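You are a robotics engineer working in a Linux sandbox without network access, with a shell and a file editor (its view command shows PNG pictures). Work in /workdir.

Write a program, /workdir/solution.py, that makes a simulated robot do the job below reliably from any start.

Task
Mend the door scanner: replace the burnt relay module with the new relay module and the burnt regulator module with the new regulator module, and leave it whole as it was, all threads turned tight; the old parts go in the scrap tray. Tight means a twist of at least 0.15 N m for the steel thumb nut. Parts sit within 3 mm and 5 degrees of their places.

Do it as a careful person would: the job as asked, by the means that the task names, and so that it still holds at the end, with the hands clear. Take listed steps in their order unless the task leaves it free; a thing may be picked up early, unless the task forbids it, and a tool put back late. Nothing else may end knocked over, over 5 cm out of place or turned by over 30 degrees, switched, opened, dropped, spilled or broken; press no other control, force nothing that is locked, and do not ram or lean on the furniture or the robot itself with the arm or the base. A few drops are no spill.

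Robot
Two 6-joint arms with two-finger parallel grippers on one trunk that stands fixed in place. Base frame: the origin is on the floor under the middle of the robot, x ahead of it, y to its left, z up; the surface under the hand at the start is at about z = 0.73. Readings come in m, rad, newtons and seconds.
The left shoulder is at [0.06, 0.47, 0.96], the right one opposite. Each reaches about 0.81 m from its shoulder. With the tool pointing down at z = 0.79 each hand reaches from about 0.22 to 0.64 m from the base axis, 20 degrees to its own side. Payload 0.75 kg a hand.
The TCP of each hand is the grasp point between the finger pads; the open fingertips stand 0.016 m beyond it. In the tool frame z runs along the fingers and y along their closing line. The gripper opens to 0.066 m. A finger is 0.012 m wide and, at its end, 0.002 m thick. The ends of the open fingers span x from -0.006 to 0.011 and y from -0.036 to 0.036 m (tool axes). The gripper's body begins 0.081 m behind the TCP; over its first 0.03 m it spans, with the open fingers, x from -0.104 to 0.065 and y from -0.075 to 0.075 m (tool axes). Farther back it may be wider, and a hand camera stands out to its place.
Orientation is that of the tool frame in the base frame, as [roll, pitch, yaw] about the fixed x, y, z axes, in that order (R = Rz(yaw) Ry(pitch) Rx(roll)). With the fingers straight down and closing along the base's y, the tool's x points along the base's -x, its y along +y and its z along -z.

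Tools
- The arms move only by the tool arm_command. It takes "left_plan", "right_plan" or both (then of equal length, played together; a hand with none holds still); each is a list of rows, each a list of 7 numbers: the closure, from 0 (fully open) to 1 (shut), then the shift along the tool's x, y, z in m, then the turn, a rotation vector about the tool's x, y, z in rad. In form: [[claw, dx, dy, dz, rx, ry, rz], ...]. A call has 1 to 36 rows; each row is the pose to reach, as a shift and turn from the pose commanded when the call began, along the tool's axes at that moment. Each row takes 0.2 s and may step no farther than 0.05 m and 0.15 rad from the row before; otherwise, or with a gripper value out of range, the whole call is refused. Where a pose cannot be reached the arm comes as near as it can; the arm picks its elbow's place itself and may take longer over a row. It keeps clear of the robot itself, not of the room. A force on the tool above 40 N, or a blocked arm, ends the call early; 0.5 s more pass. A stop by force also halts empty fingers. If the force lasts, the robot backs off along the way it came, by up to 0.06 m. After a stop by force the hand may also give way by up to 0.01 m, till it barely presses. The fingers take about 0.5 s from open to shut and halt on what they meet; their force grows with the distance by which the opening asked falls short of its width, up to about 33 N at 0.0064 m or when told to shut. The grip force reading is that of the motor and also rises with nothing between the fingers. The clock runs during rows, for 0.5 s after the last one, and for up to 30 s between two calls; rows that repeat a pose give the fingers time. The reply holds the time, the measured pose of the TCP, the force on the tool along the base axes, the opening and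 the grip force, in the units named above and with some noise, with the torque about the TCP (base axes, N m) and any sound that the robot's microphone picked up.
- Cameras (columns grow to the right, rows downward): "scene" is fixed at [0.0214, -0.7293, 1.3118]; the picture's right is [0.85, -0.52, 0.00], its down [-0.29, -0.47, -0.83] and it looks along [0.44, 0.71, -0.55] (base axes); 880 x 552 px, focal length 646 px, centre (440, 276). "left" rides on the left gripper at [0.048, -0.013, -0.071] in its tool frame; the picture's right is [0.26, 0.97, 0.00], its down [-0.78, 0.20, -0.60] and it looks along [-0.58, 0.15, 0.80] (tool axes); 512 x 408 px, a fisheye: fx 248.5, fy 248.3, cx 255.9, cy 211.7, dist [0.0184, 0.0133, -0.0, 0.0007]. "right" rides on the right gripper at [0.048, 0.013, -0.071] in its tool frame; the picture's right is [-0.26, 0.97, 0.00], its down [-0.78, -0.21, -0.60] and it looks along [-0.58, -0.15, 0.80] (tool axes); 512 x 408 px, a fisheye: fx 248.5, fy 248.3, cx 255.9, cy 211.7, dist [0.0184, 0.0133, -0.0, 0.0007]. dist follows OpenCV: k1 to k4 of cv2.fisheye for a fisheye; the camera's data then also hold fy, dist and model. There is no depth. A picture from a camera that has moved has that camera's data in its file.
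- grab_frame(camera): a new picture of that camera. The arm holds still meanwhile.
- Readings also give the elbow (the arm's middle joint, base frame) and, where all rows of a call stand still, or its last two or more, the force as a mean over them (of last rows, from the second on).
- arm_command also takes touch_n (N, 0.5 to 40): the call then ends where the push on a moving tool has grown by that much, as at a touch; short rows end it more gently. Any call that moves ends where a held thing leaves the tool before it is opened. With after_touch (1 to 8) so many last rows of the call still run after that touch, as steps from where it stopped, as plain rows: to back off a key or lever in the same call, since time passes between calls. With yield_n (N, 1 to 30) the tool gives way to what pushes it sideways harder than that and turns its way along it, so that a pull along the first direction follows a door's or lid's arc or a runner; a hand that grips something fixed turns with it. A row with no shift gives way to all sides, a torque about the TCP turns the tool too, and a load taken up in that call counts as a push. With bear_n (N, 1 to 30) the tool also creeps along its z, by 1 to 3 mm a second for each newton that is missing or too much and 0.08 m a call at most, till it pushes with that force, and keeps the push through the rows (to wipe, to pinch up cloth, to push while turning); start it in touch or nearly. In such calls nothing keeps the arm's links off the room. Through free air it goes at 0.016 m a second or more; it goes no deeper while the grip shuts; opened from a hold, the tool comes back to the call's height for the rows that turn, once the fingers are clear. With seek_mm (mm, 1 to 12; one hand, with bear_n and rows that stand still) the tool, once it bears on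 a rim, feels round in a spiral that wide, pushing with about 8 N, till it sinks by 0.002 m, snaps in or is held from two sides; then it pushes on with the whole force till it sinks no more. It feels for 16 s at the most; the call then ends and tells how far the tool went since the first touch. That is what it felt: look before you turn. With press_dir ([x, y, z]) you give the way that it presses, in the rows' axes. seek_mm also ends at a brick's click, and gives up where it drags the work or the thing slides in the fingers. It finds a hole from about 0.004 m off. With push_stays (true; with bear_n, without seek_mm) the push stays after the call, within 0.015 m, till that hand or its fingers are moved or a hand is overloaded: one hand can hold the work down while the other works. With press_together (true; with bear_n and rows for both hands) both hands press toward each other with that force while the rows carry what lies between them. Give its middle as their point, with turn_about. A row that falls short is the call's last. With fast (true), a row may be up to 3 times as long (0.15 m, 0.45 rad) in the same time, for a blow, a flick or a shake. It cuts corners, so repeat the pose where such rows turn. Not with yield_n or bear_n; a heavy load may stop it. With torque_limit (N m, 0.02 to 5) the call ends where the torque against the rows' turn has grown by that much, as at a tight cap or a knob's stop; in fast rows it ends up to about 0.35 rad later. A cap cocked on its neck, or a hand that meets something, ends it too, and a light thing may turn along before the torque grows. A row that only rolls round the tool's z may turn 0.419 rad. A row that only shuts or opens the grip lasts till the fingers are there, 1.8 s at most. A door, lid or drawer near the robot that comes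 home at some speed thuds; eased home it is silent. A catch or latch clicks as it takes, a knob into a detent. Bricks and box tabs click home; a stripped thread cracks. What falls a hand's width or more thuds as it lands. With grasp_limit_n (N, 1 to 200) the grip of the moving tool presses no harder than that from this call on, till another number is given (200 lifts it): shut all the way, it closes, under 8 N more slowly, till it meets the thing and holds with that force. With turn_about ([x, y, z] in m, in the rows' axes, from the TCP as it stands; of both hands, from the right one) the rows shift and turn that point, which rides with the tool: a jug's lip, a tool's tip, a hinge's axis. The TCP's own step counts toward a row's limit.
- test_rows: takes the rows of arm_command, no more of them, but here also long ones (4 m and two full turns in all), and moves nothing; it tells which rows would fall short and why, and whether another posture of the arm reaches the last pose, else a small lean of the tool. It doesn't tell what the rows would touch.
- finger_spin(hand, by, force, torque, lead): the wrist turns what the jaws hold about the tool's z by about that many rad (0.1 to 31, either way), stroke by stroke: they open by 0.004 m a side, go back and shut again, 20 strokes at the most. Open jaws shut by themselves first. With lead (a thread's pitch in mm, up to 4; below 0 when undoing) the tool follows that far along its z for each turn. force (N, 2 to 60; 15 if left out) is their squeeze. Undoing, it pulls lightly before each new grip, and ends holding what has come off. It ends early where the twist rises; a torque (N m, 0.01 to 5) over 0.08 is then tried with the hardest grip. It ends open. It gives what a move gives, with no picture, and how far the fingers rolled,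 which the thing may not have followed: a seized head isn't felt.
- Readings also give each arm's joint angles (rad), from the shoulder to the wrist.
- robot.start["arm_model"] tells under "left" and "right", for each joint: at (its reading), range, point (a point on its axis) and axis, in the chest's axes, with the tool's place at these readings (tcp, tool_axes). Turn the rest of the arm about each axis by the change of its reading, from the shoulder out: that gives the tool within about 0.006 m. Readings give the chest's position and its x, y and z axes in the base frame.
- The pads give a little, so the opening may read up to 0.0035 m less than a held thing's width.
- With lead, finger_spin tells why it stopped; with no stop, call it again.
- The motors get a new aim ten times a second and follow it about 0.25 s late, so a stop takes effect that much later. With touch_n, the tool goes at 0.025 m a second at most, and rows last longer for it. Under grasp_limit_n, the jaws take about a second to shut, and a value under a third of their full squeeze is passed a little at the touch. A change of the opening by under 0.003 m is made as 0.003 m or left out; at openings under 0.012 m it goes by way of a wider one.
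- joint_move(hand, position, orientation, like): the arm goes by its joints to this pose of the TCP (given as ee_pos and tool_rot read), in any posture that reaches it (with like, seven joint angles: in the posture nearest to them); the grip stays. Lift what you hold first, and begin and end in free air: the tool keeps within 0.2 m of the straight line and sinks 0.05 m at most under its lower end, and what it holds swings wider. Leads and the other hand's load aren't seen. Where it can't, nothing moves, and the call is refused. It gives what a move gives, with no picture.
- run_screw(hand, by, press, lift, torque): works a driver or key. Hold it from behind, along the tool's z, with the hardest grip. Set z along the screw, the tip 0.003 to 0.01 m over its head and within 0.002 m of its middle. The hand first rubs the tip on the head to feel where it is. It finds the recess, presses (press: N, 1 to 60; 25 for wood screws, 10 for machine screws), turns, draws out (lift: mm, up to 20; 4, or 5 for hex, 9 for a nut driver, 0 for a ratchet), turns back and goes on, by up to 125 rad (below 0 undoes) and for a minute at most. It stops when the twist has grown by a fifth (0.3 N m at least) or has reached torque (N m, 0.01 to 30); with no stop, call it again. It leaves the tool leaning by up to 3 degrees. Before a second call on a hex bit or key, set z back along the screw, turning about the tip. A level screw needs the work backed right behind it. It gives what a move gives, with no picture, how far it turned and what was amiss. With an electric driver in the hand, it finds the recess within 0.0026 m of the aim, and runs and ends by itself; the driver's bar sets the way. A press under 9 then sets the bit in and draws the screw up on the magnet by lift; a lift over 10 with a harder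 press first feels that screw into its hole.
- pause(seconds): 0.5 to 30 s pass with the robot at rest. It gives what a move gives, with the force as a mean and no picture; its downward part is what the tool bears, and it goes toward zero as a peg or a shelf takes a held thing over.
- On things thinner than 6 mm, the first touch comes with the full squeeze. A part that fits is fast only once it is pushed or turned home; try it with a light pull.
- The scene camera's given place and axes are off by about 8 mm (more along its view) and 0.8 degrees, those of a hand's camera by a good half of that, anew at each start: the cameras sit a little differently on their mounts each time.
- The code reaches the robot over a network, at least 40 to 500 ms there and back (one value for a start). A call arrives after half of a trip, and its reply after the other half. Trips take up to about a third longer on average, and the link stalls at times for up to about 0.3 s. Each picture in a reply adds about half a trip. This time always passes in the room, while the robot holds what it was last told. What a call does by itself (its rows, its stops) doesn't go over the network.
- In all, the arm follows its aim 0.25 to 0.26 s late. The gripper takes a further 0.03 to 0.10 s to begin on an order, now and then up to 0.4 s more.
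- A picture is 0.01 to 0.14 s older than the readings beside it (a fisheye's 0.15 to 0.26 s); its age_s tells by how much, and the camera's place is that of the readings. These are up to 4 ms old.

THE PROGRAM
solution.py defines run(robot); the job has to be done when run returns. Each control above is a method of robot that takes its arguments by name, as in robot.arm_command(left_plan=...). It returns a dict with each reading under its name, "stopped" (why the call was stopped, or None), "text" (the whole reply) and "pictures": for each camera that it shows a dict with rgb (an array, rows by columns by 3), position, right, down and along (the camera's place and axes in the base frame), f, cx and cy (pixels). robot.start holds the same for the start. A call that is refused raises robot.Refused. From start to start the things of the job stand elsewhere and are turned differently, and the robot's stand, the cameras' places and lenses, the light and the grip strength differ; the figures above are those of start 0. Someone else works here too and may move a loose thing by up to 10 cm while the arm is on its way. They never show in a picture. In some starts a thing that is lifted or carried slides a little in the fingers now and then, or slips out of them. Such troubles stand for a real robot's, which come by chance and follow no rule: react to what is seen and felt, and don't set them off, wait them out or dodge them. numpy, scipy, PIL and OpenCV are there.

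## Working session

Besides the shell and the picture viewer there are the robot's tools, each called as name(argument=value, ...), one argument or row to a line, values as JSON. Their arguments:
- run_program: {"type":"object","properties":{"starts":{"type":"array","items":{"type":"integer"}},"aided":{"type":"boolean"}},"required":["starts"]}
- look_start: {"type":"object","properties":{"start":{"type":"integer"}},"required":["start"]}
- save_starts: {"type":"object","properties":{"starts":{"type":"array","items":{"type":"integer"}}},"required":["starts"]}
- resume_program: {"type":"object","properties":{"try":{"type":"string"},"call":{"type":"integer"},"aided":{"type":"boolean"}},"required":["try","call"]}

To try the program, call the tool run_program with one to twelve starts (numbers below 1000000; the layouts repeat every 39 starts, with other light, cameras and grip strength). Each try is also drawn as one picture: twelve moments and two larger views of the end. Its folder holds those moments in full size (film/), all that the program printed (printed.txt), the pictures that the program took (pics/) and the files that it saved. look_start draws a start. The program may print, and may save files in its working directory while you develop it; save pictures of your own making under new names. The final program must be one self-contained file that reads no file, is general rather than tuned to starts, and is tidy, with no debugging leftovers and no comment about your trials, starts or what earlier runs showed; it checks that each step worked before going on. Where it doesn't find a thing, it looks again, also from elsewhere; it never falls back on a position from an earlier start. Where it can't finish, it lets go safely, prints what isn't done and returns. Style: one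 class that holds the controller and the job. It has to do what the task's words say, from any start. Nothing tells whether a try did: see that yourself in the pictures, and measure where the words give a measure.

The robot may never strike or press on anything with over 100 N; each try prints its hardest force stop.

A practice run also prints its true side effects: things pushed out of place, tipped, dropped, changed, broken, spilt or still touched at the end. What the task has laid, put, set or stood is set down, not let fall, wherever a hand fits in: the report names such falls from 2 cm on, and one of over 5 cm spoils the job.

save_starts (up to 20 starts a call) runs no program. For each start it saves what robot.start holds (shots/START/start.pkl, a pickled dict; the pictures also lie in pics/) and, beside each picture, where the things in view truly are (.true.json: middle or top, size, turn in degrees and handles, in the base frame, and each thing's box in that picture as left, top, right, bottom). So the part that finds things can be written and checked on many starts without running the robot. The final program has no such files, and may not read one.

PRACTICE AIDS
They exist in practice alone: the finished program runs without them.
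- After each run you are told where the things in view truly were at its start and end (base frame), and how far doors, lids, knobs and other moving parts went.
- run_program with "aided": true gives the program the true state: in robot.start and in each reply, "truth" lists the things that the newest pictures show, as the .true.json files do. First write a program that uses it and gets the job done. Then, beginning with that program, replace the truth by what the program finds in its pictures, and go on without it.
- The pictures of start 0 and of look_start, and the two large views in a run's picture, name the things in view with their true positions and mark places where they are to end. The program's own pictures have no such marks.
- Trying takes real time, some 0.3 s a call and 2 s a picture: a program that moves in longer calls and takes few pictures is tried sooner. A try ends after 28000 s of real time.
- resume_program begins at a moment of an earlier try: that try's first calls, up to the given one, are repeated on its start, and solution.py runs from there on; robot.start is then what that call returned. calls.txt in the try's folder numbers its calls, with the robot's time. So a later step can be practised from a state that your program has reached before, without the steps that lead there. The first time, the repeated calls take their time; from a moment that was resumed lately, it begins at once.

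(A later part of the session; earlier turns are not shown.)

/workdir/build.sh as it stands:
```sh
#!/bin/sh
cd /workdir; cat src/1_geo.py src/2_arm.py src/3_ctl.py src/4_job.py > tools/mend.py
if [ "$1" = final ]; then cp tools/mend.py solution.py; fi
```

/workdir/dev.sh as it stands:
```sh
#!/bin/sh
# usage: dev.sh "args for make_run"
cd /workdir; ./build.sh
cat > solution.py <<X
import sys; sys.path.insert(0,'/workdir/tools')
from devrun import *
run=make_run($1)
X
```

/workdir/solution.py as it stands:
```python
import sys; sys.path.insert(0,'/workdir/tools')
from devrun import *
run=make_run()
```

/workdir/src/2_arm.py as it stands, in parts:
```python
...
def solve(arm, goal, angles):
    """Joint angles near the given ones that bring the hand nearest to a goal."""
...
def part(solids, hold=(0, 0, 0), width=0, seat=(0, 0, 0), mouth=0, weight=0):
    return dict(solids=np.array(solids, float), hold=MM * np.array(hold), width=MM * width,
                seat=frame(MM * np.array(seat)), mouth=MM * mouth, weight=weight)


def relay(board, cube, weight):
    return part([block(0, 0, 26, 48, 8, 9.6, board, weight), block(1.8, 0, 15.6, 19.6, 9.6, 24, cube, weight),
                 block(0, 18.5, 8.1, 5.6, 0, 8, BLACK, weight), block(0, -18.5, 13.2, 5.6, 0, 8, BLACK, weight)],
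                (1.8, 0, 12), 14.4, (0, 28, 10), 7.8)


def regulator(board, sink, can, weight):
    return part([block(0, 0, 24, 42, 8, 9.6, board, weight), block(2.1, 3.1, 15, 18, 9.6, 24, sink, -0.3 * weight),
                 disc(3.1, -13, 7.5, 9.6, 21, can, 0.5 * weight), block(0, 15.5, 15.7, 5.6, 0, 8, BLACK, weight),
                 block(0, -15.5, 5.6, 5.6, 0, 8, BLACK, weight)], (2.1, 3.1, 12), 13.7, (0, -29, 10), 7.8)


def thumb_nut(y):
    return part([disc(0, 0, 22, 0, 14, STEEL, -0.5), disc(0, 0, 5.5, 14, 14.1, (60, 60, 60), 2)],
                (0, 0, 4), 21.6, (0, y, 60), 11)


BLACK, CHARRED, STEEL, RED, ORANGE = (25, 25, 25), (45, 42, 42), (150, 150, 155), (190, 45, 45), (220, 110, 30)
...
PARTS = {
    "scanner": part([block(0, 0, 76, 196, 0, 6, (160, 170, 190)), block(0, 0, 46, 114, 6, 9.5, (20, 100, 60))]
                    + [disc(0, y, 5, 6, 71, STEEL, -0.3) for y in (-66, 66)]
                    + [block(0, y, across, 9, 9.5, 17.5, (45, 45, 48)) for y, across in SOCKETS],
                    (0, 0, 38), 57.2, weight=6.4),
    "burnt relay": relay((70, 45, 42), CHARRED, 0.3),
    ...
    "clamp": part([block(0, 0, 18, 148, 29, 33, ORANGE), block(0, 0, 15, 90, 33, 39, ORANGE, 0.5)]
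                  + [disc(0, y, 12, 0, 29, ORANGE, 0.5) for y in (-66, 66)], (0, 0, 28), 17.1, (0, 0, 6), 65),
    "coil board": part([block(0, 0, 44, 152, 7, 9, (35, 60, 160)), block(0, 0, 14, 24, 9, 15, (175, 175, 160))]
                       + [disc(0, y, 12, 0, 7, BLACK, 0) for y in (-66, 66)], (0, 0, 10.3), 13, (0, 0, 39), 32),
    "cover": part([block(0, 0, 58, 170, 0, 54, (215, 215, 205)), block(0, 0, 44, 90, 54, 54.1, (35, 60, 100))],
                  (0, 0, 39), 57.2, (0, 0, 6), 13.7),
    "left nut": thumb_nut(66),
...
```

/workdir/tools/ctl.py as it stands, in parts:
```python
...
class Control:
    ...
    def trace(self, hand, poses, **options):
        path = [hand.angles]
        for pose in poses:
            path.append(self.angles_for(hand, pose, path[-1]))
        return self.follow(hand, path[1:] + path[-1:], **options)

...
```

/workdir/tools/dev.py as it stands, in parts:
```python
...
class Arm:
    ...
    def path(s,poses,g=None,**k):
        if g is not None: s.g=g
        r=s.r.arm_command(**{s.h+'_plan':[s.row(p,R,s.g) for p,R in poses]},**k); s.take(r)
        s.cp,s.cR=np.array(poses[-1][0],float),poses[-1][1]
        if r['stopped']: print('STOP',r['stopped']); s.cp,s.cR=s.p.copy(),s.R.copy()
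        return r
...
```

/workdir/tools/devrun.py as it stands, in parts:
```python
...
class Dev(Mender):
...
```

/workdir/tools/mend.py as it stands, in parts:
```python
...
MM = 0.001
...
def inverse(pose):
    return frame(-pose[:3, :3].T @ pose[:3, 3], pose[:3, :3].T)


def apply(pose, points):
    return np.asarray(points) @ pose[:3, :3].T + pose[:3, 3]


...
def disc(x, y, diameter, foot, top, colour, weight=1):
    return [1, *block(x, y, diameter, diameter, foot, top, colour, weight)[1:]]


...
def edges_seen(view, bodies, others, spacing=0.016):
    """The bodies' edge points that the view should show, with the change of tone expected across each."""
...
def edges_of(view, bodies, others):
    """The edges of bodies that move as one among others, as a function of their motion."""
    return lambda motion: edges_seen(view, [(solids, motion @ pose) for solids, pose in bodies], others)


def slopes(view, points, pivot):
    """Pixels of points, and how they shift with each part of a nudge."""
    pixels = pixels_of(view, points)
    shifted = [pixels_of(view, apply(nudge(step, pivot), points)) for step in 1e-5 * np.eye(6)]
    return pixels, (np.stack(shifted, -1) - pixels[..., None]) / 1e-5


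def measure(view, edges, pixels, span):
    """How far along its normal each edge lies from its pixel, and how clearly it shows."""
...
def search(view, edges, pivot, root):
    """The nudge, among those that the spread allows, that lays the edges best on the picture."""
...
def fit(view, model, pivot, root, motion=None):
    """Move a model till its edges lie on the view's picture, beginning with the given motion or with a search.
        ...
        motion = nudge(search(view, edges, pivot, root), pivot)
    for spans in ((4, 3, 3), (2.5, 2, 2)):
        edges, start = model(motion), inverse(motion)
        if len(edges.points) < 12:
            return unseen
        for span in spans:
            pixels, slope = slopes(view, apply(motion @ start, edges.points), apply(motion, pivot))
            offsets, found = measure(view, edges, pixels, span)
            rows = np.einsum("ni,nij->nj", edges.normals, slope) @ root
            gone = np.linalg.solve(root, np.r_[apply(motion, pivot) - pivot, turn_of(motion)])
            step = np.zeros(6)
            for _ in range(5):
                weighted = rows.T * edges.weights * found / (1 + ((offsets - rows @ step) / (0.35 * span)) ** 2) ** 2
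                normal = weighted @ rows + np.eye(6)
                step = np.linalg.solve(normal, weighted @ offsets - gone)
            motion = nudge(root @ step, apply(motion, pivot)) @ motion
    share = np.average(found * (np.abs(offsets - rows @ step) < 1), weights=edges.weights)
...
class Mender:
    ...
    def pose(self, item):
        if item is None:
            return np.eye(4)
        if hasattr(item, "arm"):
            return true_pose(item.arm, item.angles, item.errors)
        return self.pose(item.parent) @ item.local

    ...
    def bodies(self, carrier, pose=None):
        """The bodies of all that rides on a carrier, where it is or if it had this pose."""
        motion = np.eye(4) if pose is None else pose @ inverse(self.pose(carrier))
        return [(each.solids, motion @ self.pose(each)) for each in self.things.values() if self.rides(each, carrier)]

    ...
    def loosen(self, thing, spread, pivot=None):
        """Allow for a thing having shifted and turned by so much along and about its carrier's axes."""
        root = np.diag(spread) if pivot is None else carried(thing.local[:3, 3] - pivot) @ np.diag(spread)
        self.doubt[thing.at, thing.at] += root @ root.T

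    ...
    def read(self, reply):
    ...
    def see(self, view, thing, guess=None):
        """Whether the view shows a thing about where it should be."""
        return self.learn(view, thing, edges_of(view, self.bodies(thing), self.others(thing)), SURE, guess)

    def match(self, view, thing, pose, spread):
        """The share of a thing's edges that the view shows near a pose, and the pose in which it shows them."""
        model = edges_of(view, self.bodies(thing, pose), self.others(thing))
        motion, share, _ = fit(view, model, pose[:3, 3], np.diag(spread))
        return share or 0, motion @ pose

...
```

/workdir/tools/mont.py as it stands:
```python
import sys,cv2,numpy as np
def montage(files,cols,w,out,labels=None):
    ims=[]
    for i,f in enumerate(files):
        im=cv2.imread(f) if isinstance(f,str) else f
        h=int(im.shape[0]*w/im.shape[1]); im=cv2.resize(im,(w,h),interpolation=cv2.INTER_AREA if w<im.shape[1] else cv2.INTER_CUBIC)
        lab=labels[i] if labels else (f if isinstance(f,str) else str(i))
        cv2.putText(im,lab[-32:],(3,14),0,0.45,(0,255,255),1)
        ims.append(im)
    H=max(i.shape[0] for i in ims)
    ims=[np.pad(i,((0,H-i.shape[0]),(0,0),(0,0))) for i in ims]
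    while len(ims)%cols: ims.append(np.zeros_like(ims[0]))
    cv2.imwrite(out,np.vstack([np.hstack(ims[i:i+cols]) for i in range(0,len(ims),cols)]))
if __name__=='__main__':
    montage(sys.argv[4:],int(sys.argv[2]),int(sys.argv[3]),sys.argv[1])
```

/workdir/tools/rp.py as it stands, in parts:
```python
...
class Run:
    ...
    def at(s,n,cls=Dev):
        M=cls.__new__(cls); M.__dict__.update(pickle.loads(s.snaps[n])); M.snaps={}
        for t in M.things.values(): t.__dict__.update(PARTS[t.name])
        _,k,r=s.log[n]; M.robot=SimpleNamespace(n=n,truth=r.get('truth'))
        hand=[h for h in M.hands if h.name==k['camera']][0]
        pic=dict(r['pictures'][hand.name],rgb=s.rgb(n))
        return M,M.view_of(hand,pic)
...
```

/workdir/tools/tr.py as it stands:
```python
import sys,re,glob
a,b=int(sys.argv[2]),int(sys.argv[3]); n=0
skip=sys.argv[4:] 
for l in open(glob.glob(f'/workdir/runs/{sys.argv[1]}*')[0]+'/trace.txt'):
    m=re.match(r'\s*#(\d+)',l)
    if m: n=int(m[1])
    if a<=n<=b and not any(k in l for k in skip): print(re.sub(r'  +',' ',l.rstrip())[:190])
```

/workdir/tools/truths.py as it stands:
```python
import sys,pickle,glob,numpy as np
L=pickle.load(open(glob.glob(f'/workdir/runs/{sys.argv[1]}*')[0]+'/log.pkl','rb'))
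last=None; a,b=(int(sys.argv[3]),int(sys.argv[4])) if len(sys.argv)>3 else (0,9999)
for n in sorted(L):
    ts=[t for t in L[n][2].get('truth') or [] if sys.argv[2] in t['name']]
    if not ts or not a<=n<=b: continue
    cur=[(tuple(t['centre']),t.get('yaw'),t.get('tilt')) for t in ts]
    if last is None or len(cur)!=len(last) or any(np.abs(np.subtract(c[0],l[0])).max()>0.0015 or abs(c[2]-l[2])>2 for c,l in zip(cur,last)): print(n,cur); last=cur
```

View /workdir/view/m1.png

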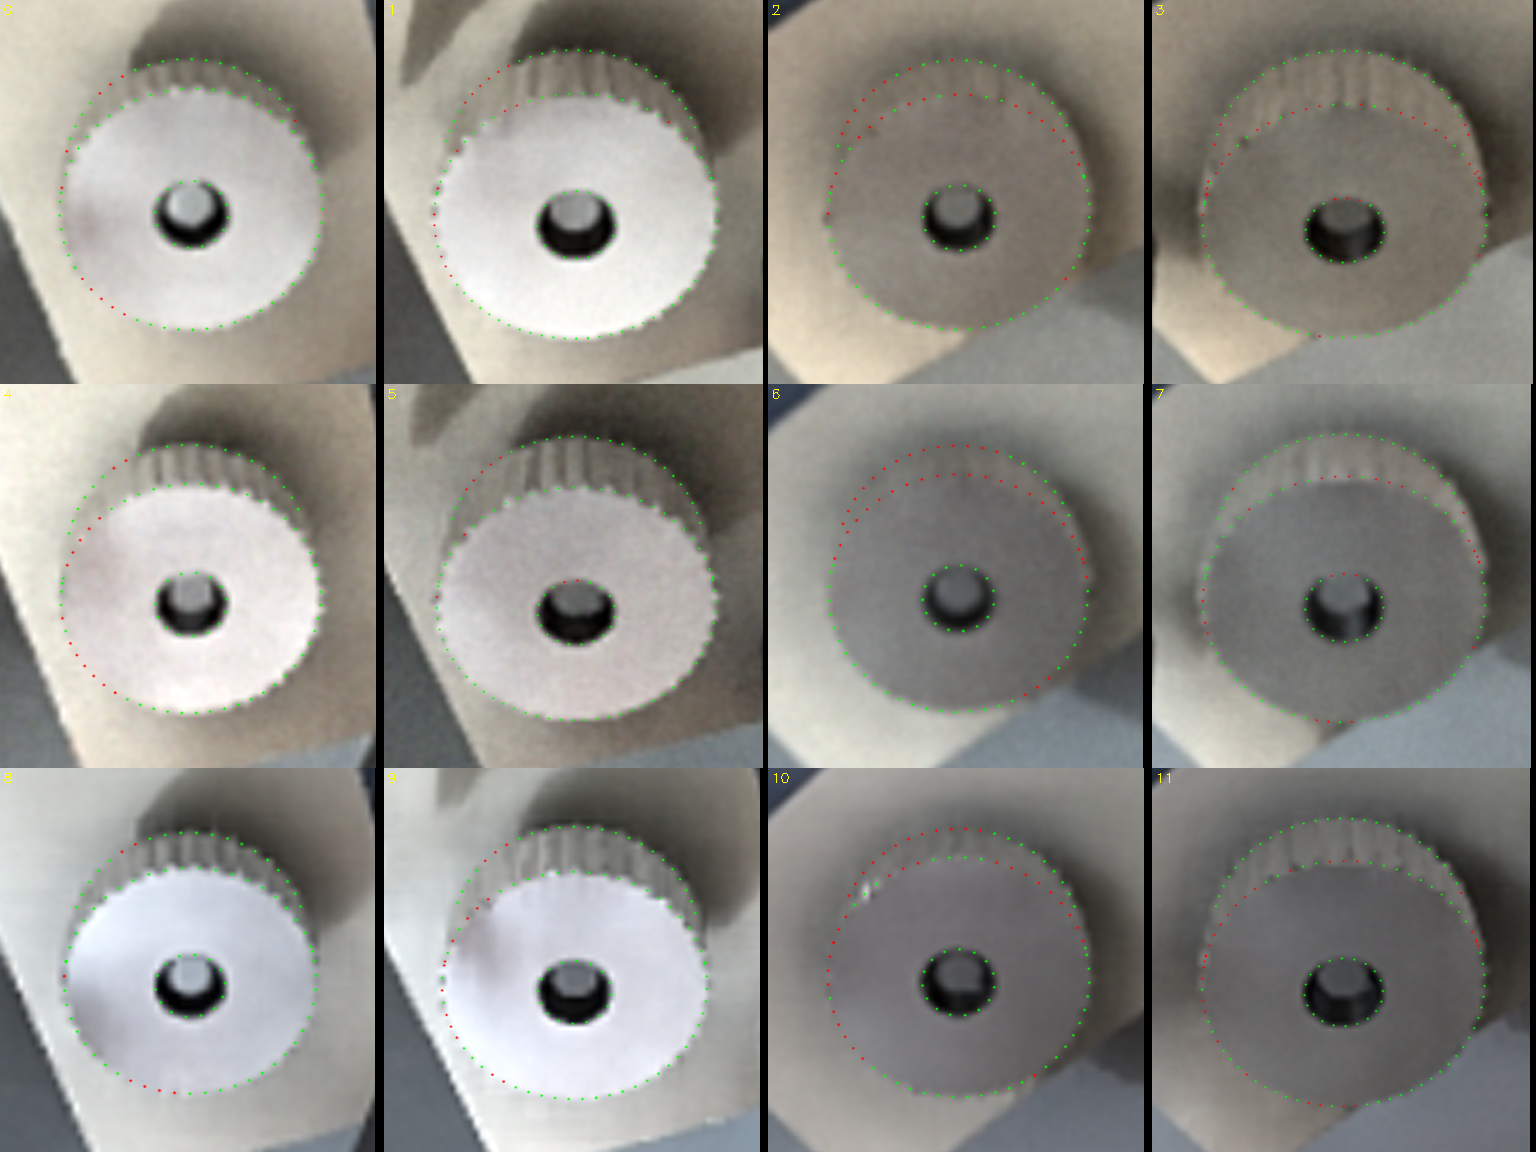

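```bash
cd /workdir; python3 - <<'E'
p='src/2_arm.py'; s=open(p).read()
s=s.replace("""    return part([disc(0, 0, 22, 0, 14, STEEL, -0.5), disc(0, 0, 5.5, 14, 14.1, (60, 60, 60), 2)],
                (0, 0, 4), 21.6, (0, y, 60), 11)""","""    return part([disc(0, 0, 23.3, 4.3, 14, STEEL, -0.5), disc(0, 0, 6.45, 14, 14.1, (60, 60, 60), 2),
                 disc(0, 0, 12, 0, 4.3, STEEL, 0)], (0, 0, 4), 21.6, (0, y, 60), 11)""")
open(p,'w').write(s)
E
./build.sh
cat > tools/stats.py <<'E'
import sys,re,glob,numpy as np,collections
sh=collections.defaultdict(list); tries=collections.defaultdict(list)
for pat in sys.argv[1:]:
  for d in sorted(glob.glob(f'/workdir/runs/{pat}*')):
    step=''; cur=None
    for l in open(d+'/trace.txt'):
        m=re.search(r'STEP \d+ (\w+) \[(.*?)\]',l)
        if m: step=m[1]+' '+m[2].split(',')[0].strip("'"); cur=None
        m=re.search(r'see [lr] ([a-z ]+): (ok|NO) ([\d.]+)',l)
        if m: sh[(step,m[1])].append(float(m[3]))
        m=re.search(r'(slip_on|wiggle_in) (left|right) ([a-z ]+?)( \(| $)',l)
        if m: cur=m[3]; tries[cur].append(0); ind=len(l.split(' ',1)[1])-len(l.split(' ',1)[1].lstrip())
        elif cur and re.match(r'#\d+ '+' '*(ind+2)+'settle',l): tries[cur][-1]+=1
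        elif cur and re.match(r'#\d+ '+' '*ind+r'\S',l): cur=None
for k,v in sh.items(): print(k,len(v),np.round(np.percentile(v,[0,10,50]),2))
for k,v in tries.items(): print(k,v)
E
python3 tools/stats.py 027_start[13568]
```

```text
('survey ', 'scanner') 20 [0.71 0.79 0.84]
('survey ', 'new regulator') 5 [0.47 0.57 0.79]
('survey ', 'scrap tray') 5 [0.59 0.61 0.65]
('survey ', 'new relay') 5 [0.55 0.59 0.69]
('bring_scanner ', 'new relay') 13 [0.01 0.12 0.72]
('bring_scanner ', 'scanner') 20 [0.7  0.73 0.8 ]
('calibrate left', 'scanner') 15 [0.79 0.81 0.84]
('calibrate right', 'scanner') 15 [0.57 0.61 0.82]
('take_off_nut left nut', 'scanner') 45 [0.7  0.77 0.8 ]
('take_off_nut left nut', 'left nut') 10 [0.41 0.43 0.48]
('take_off_nut right nut', 'scanner') 45 [0.53 0.56 0.6 ]
('take_off_nut right nut', 'right nut') 11 [0.31 0.37 0.48]
('take_off cover', 'scanner') 10 [0.73 0.78 0.84]
('take_off cover', 'cover') 10 [0.66 0.69 0.8 ]
('take_off coil board', 'scanner') 10 [0.63 0.68 0.75]
('take_off coil board', 'coil board') 10 [0.54 0.59 0.69]
('take_off clamp', 'scanner') 10 [0.54 0.54 0.59]
('take_off clamp', 'clamp') 10 [0.57 0.64 0.74]
('scrap burnt relay', 'scrap tray') 5 [0.55 0.57 0.61]
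('scrap burnt relay', 'scanner') 15 [0.54 0.57 0.6 ]
('scrap burnt relay', 'burnt relay') 7 [0.16 0.17 0.31]
('plug_in new relay', 'new relay') 33 [0.   0.62 0.8 ]
('plug_in new relay', 'scanner') 15 [0.57 0.59 0.68]
('scrap burnt regulator', 'scrap tray') 5 [0.54 0.56 0.63]
('scrap burnt regulator', 'scanner') 15 [0.51 0.53 0.58]
('scrap burnt regulator', 'burnt regulator') 5 [0.51 0.52 0.56]
('plug_in new regulator', 'new regulator') 30 [0.55 0.66 0.81]
('plug_in new regulator', 'scanner') 15 [0.53 0.56 0.63]
('put_on clamp', 'clamp') 33 [0.48 0.58 0.73]
('put_on clamp', 'scanner') 23 [0.46 0.51 0.64]
('put_on coil board', 'coil board') 42 [0.55 0.58 0.66]
('put_on coil board', 'scanner') 30 [0.8  0.96 1.  ]
('put_on cover', 'cover') 50 [0.01 0.69 0.87]
('put_on cover', 'scanner') 12 [0.02 0.43 0.62]
('screw_on left nut', 'left nut') 31 [0.41 0.45 0.54]
('screw_on left nut', 'scanner') 56 [0.66 0.7  0.78]
('screw_on right nut', 'right nut') 44 [0.3  0.41 0.48]
('screw_on right nut', 'scanner') 65 [0.47 0.53 0.63]
('return_scanner ', 'scanner') 20 [0.73 0.77 0.8 ]
new relay [1, 1, 1, 1, 1]
new regulator [1, 1, 1, 1, 1]
clamp [3, 2, 1, 1, 1]
coil board [1, 8, 6, 1, 1]
cover [2, 0, 1, 1, 2, 8]
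left nut [1, 6, 2, 1, 1]
right nut [12, 1, 1, 1, 2, 1]
```

```bash
cd /workdir; grep -n "STEP\|burnt relay:\|coil board: ok" runs/027_start5/trace.txt | cut -c1-110 | sed 's/^[0-9]*://' | head -50
```

```text
#0 ===== STEP 0 survey [] t=0
#18 ===== STEP 1 bring_scanner [] t=30
#37 ===== STEP 2 calibrate ['left'] t=52
#45 ===== STEP 3 calibrate ['right'] t=65
#55 ===== STEP 4 take_off_nut ['left nut'] t=82
#130 ===== STEP 5 take_off_nut ['right nut'] t=222
#216 ===== STEP 6 take_off ['cover'] t=373
#241 ===== STEP 7 take_off ['coil board'] t=404
#261     see l coil board: ok 0.81 d[-0.1 -0.9  0.2][-0.1  0.2  0.1] (491.1,102.4,86.2|0.1,t0.2) err[3.1 2
#266   see l coil board: ok 0.61 d[-0.3  0.4  0.4][ 0.1 -0.   0. ] (489.0,104.6,0.0|0.1,t0.0) err[3.  2.6 
#266 ===== STEP 8 take_off ['clamp'] t=436
#292 ===== STEP 9 scrap ['burnt relay', 0.033] t=470
#326   see r burnt relay: ok 0.41 d[-0.2 -1.4 -0.1][-0.3  0.1  0.1] (327.3,-226.2,86.2|-0.2,t0.6) err[-0.8
#335 ===== STEP 10 plug_in ['new relay'] t=528
#367 ===== STEP 11 scrap ['burnt regulator', -0.033] t=567
#407 ===== STEP 12 plug_in ['new regulator'] t=624
#446 ===== STEP 13 put_on ['clamp'] t=672
#480 ===== STEP 14 put_on ['coil board'] t=715
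#486   see l coil board: ok 0.58 d[0.1 0.  0.1][ 0.1 -0.  -0. ] (488.8,105.5,0.0|0.2,t0.0) err[2.8 3.5 0.5
#488   see l coil board: ok 0.62 d[0.  0.3 0.2][ 0.2 -0.  -0. ] (488.8,105.6,0.0|0.2,t0.0) err[2.8 3.6 0.5
#499   see l coil board: ok 0.71 d[-0.1  0.   0.7][ 0.2  0.1 -0. ] (374.7,-1.5,91.2|-0.2,t0.4) err[1.7 4.5
#501   see l coil board: ok 0.75 d[-0.  0. -0.][-0.   0.1  0. ] (372.7,-2.1,80.6|-0.0,t0.1) err[1.7 3.9 0.
#508   see l coil board: ok 0.76 d[-0. -0. -0.][0.  0.1 0. ] (373.1,-0.4,69.0|-0.1,t0.2) err[1.1 4.6 0.5] 
#512   see l coil board: ok 0.73 d[-0. -0. -0.][0.  0.1 0. ] (372.8,-0.2,70.1|-0.1,t0.3) err[1.8 4.8 0.6] 
#517   see l coil board: ok 0.74 d[-0. -0. -0.][-0.1  0.1  0. ] (374.0,-2.1,69.8|-0.2,t0.3) err[2.  4.8 0.
#526   see l coil board: ok 0.75 d[ 0.  0. -0.][-0.   0.1  0. ] (374.5,-0.6,70.7|-0.0,t0.3) err[1.5 4.4 0.
#535   see l coil board: ok 0.74 d[ 0.  0. -0.][0.1 0.  0. ] (372.7,-1.0,68.8|-0.1,t0.2) err[1.7 4.  0.3] 
#540   see l coil board: ok 0.74 d[-0. -0. -0.][-0.  0.  0.] (373.9,-1.7,68.0|-0.1,t0.6) err[2.  4.3 0.5] 
#542 see l coil board: ok 0.77 d[ 0.  0. -0.][0.1 0.  0. ] (373.9,-2.0,39.9|-0.1,t0.1) err[1.9 4.  0.4] dy
#544 ===== STEP 15 put_on ['cover'] t=786
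#573 ===== STEP 16 screw_on ['left nut'] t=822
#683 ===== STEP 17 screw_on ['right nut'] t=998
#776 ===== STEP 18 return_scanner [] t=1154
#805 ===== STEP 19 f [] t=1189
```

```bash
cd /workdir; python3 tools/rp.py 027_start5 3 246:scanner:s 271:scanner:s 297:scanner:s "326:burnt rel:s" 508:coil:s 488:coil:s 465:clamp:s 563:cover:s 430:scanner:s | cut -c1-100
```

```text
#247 see l scanner: ok 0.78 d[ 0.3 -0.6  0.6][ 0.  -0.  -0.1] (373.1,-0.7,0.0|0.1,t0.0) err[1.1 4.3 
#271 see r scanner: ok 0.57 d[0.2 0.7 0.4][ 0.1 -0.2 -0. ] (373.3,-0.2,0.0|0.1,t0.0) err[1.3 4.8 0.5
#298 see l scanner: ok 0.75 d[ 1.7 -0.9  0.2][-0.1 -0.   0.1] (374.4,-1.1,0.0|0.2,t0.0) err[2.4 3.9 
#326 see r burnt relay: ok 0.41 d[-0.2 -1.5 -0.1][-0.2 -0.   0.1] (327.3,-226.2,86.1|-0.2,t0.7) err[
#508 see l coil board: ok 0.76 d[-0. -0. -0.][0.  0.1 0. ] (373.1,-0.4,69.0|-0.1,t0.2) err[1.1 4.6 0
#488 see l coil board: ok 0.62 d[0.  0.3 0.2][ 0.2 -0.  -0. ] (488.8,105.6,0.0|0.2,t0.0) err[2.8 3.6
#464 see r clamp: ok 0.71 d[-0.1 -0.  -0.6][ 0.1  0.1 -0. ] (373.1,-2.9,91.5|-0.1,t0.1) err[ 2.1  4.
#562 see r cover: ok 0.87 d[ 0. -0. -0.][-0. -0.  0.] (371.3,-3.4,80.5|-0.7,t0.4) err[1.3 4.8 0.5] d
#423 see l scanner: ok 0.67 d[-0.1  0.3  0.6][ 0.1 -0.   0.1] (373.6,-1.6,0.0|-0.1,t0.0) err[1.6 4.4
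```

View /workdir/view/m1.png

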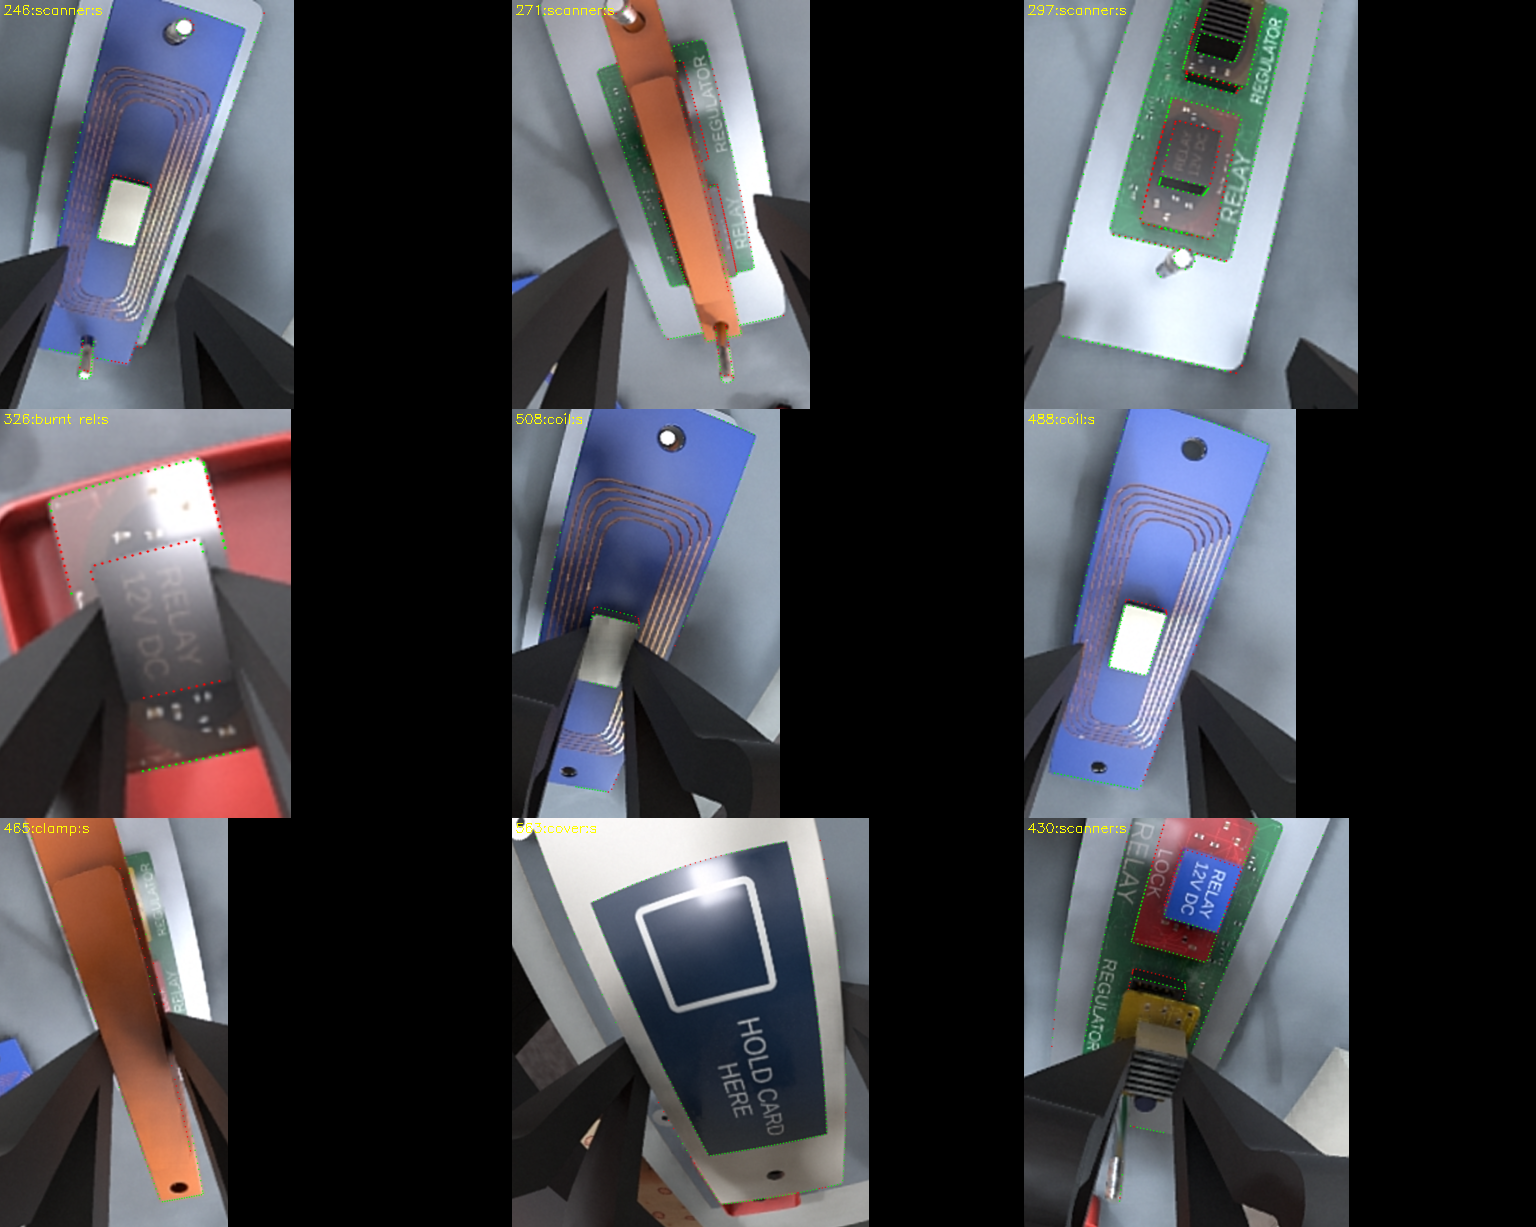

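```bash
cd /workdir; python3 - <<'E'
p='src/2_arm.py'; s=open(p).read()
s=s.replace('''def thumb_nut(y):''','''def holes(top):
    return [disc(0, y, 7, top, top + 0.1, (40, 40, 40), 2) for y in (-66, 66)]


def thumb_nut(y):''')
s=s.replace("for y in (-66, 66)], (0, 0, 28), 17.1","for y in (-66, 66)] + holes(33), (0, 0, 28), 17.1")
s=s.replace("for y in (-66, 66)], (0, 0, 10.3), 13","for y in (-66, 66)] + holes(9), (0, 0, 10.3), 13")
s=s.replace("""54.1, (35, 60, 100))],
                  (0, 0, 39)""","""54.1, (35, 60, 100))] + holes(54),
                  (0, 0, 39)""")
open(p,'w').write(s)
E
./build.sh
cat > tools/dims.py <<'E'
"""regress the dimensions of a part's solids from pictures in which it was seen by itself"""
from rp import *
import re
Dev.say=lambda s,*a: None
name=sys.argv[1]; data=[]
for run in sys.argv[2:]:
  for d in sorted(glob.glob(f'/workdir/runs/{run}*')):
    R=Run(os.path.basename(d))
    ns=sorted({int(m[1]) for l in open(d+'/trace.txt') for m in [re.match(r'#(\d+) +see [lr] '+name+': ok',l)] if m})
    last=-99
    for n in ns:
        if n not in R.files or (n-last<12 and name=='scanner'): continue
        last=n
        M,v=R.at(n); t=M.things[name]
        if t.lost: continue
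        if name=='scanner' and M.things['clamp'].parent is t: continue
        M.loosen(t,np.array([.001,.001,.001,.01,.01,.01])); 
        if M.see(v,t): data.append((v,M.pose(t),M.others(t)+M.bodies(t)[1:]*(name=='scanner')))
S=PARTS[name]['solids'].copy(); K=len(S); S0=S.copy(); print(len(data),'pictures')
for it in range(3):
    H=np.zeros((6*K,6*K)); g=np.zeros(6*K); shs=[]
    for v,T,others in data:
        m,sh,_=fit(v,edges_of(v,[(S,T)],others),T[:3,3],np.diag([1e-3,1e-3,1e-3,.01,.01,.01]),np.eye(4))
        if sh is None: continue
        shs.append(sh); T=m@T; e=edges_seen(v,[(S,T)],others,0.012); px,sl=slopes(v,e.points,T[:3,3]); off,cl=measure(v,e,px,2)
        J=np.einsum('ni,nij->nj',e.normals,sl); Jl=J[:,:3]@T[:3,:3]*MM; k=e.owners//3
        rel=(apply(inverse(T),e.points)-S[k,1:4])/S[k,4:7]
        A=np.zeros((len(px),K,6)); A[np.arange(len(px)),k]=np.c_[Jl,Jl*rel]; A=A.reshape(len(px),-1)
        W=cl*(cl>0.3)/(1+(off/0.8)**2)*np.minimum(e.weights,1)
        N=(J.T*W)@J+np.diag(1/np.array([1e-3,1e-3,1e-3,.01,.01,.01])**2); C=(A.T*W)@J
        H+=(A.T*W)@A-C@np.linalg.solve(N,C.T); g+=(A.T*W)@off-C@np.linalg.solve(N,(J.T*W)@off)
    prior=np.full((K,6),10.); prior[0]=1e5; prior[0,3]=10; prior=prior.ravel()
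    x=np.linalg.solve(H+np.diag(prior),g-prior*((S-S0)[:,1:7].ravel()*1e3)); S[:,1:7]+=x.reshape(K,6)*MM
    for s in S:
        if s[0]: s[4:6]=s[4:6].mean()
    print('share',np.round(np.percentile(shs,[10,50]),2).tolist())
f=lambda s: np.array([s[1],s[2],2*s[4],2*s[5],s[3]-s[6],s[3]+s[6]])*1e3
for a,b in zip(S0,S): print(f(a),'->',f(b))
E
for n in cover "coil board" clamp "new relay" "new regulator" scanner; do echo "== $n"; python3 tools/dims.py "$n" 027_start[1568]; done
```

```text
== cover
45 pictures
share [0.75, 0.84]
share [0.76, 0.87]
share [0.76, 0.87]
[  0.   0.  58. 170.   0.  54.] -> [ -0.   -0.   57.9 170.   -0.   54. ]
[ 0.   0.  44.  90.  54.  54.1] -> [ 0.1 -0.  43.9 89.8 54.  54.4]
[  0.  -66.    7.    7.   54.   54.1] -> [  0.  -66.    6.8   6.8  54.   54. ]
[ 0.  66.   7.   7.  54.  54.1] -> [-0.  66.   7.3  7.3 54.  54.1]
== coil board
37 pictures
share [0.6, 0.66]
share [0.6, 0.71]
share [0.61, 0.71]
[  0.   0.  44. 152.   7.   9.] -> [  0.   -0.   43.9 152.    7.    9. ]
[ 0.  0. 14. 24.  9. 15.] -> [-0.   0.2 14.1 24.1  9.4 14.2]
[  0. -66.  12.  12.   0.   7.] -> [  0. -66.  12.  12.   0.   7.]
[ 0. 66. 12. 12.  0.  7.] -> [ 0. 66. 12. 12.  0.  7.]
[  0.  -66.    7.    7.    9.    9.1] -> [ -0.1 -65.9   7.4   7.4   9.    9.3]
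[ 0.  66.   7.   7.   9.   9.1] -> [ 0.  65.9  6.5  6.5  9.   9.1]
== clamp
34 pictures
share [0.59, 0.64]
share [0.59, 0.64]
share [0.6, 0.64]
[  0.   0.  18. 148.  29.  33.] -> [ -0.    0.   17.9 148.   29.   33. ]
[ 0.  0. 15. 90. 33. 39.] -> [ 0.   0.  14.6 90.  33.  39. ]
[  0. -66.  12.  12.   0.  29.] -> [  0. -66.  12.  12.   0.  29.]
[ 0. 66. 12. 12.  0. 29.] -> [ 0. 66. 12. 12.  0. 29.]
[  0.  -66.    7.    7.   33.   33.1] -> [  0.  -66.    6.9   6.9  33.   33.1]
[ 0.  66.   7.   7.  33.  33.1] -> [ 0.  66.   6.7  6.7 33.  33.1]
== new relay
29 pictures
share [0.69, 0.79]
share [0.69, 0.8]
share [0.68, 0.81]
[ 0.   0.  26.  48.   8.   9.6] -> [-0.  -0.  26.  48.   8.   9.6]
[ 1.8  0.  15.6 19.6  9.6 24. ] -> [ 2.   0.  15.6 20.   9.7 23.7]
[ 0.  18.5  8.1  5.6  0.   8. ] -> [ 0.  18.5  8.1  5.6  0.   8. ]
[  0.  -18.5  13.2   5.6   0.    8. ] -> [  0.  -18.5  13.2   5.6   0.    8. ]
== new regulator
24 pictures
share [0.64, 0.81]
share [0.65, 0.84]
share [0.66, 0.84]
[ 0.   0.  24.  42.   8.   9.6] -> [ 0.  -0.  24.  42.   8.   9.6]
[ 2.1  3.1 15.  18.   9.6 24. ] -> [ 2.   3.  15.1 18.   9.8 23.9]
[  3.1 -13.    7.5   7.5   9.6  21. ] -> [  3.1 -12.9   7.5   7.5   9.5  20.5]
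[ 0.  15.5 15.7  5.6  0.   8. ] -> [ 0.  15.5 15.6  5.7  0.   8. ]
[  0.  -15.5   5.6   5.6   0.    8. ] -> [  0.  -15.5   5.6   5.6   0.    8. ]
== scanner
29 pictures
share [0.59, 0.7]
share [0.61, 0.71]
share [0.61, 0.71]
[  0.   0.  76. 196.   0.   6.] -> [ -0.   0.  76. 196.   0.   6.]
[  0.    0.   46.  114.    6.    9.5] -> [ -0.    0.   46.  114.    6.    9.8]
[  0. -66.   5.   5.   6.  71.] -> [  0.  -66.    5.3   5.3   6.   70.9]
[ 0. 66.  5.  5.  6. 71.] -> [-0.1 66.1  5.2  5.2  6.  70.9]
[ 0.  46.5 12.3  9.   9.5 17.5] -> [ 0.1 46.3 12.4  8.8  9.6 17.5]
[ 0.   9.5 17.   9.   9.5 17.5] -> [-0.   9.6 17.   8.9  9.5 17.5]
[  0.  -13.5  19.9   9.    9.5  17.5] -> [  0.1 -13.6  19.9   9.4   9.6  17.6]
[  0.  -44.5   9.5   9.    9.5  17.5] -> [ -0.  -44.5   9.5   8.8   9.6  17.5]
```

```bash
cd /workdir; sed -i 's/block(1.8, 0, 15.6, 19.6, 9.6, 24, cube/block(2, 0, 15.6, 20, 9.6, 23.8, cube/; s/(1.8, 0, 12), 14.4/(2, 0, 12), 14.4/; s/block(2.1, 3.1, 15, 18/block(2, 3, 15, 18/; s/7.5, 9.6, 21, can/7.5, 9.6, 20.5, can/; s/(2.1, 3.1, 12)/(2, 3, 12)/; s/block(0, 0, 14, 24, 9, 15,/block(0, 0, 14, 24, 9, 14.2,/; s/114, 6, 9.5,/114, 6, 9.6,/; s/across, 9, 9.5, 17.5/across, 9, 9.6, 17.5/; s/disc(0, y, 5, 6, 71/disc(0, y, 5.2, 6, 71/' src/2_arm.py; ./dev.sh ""
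```

```text
(no output)
```

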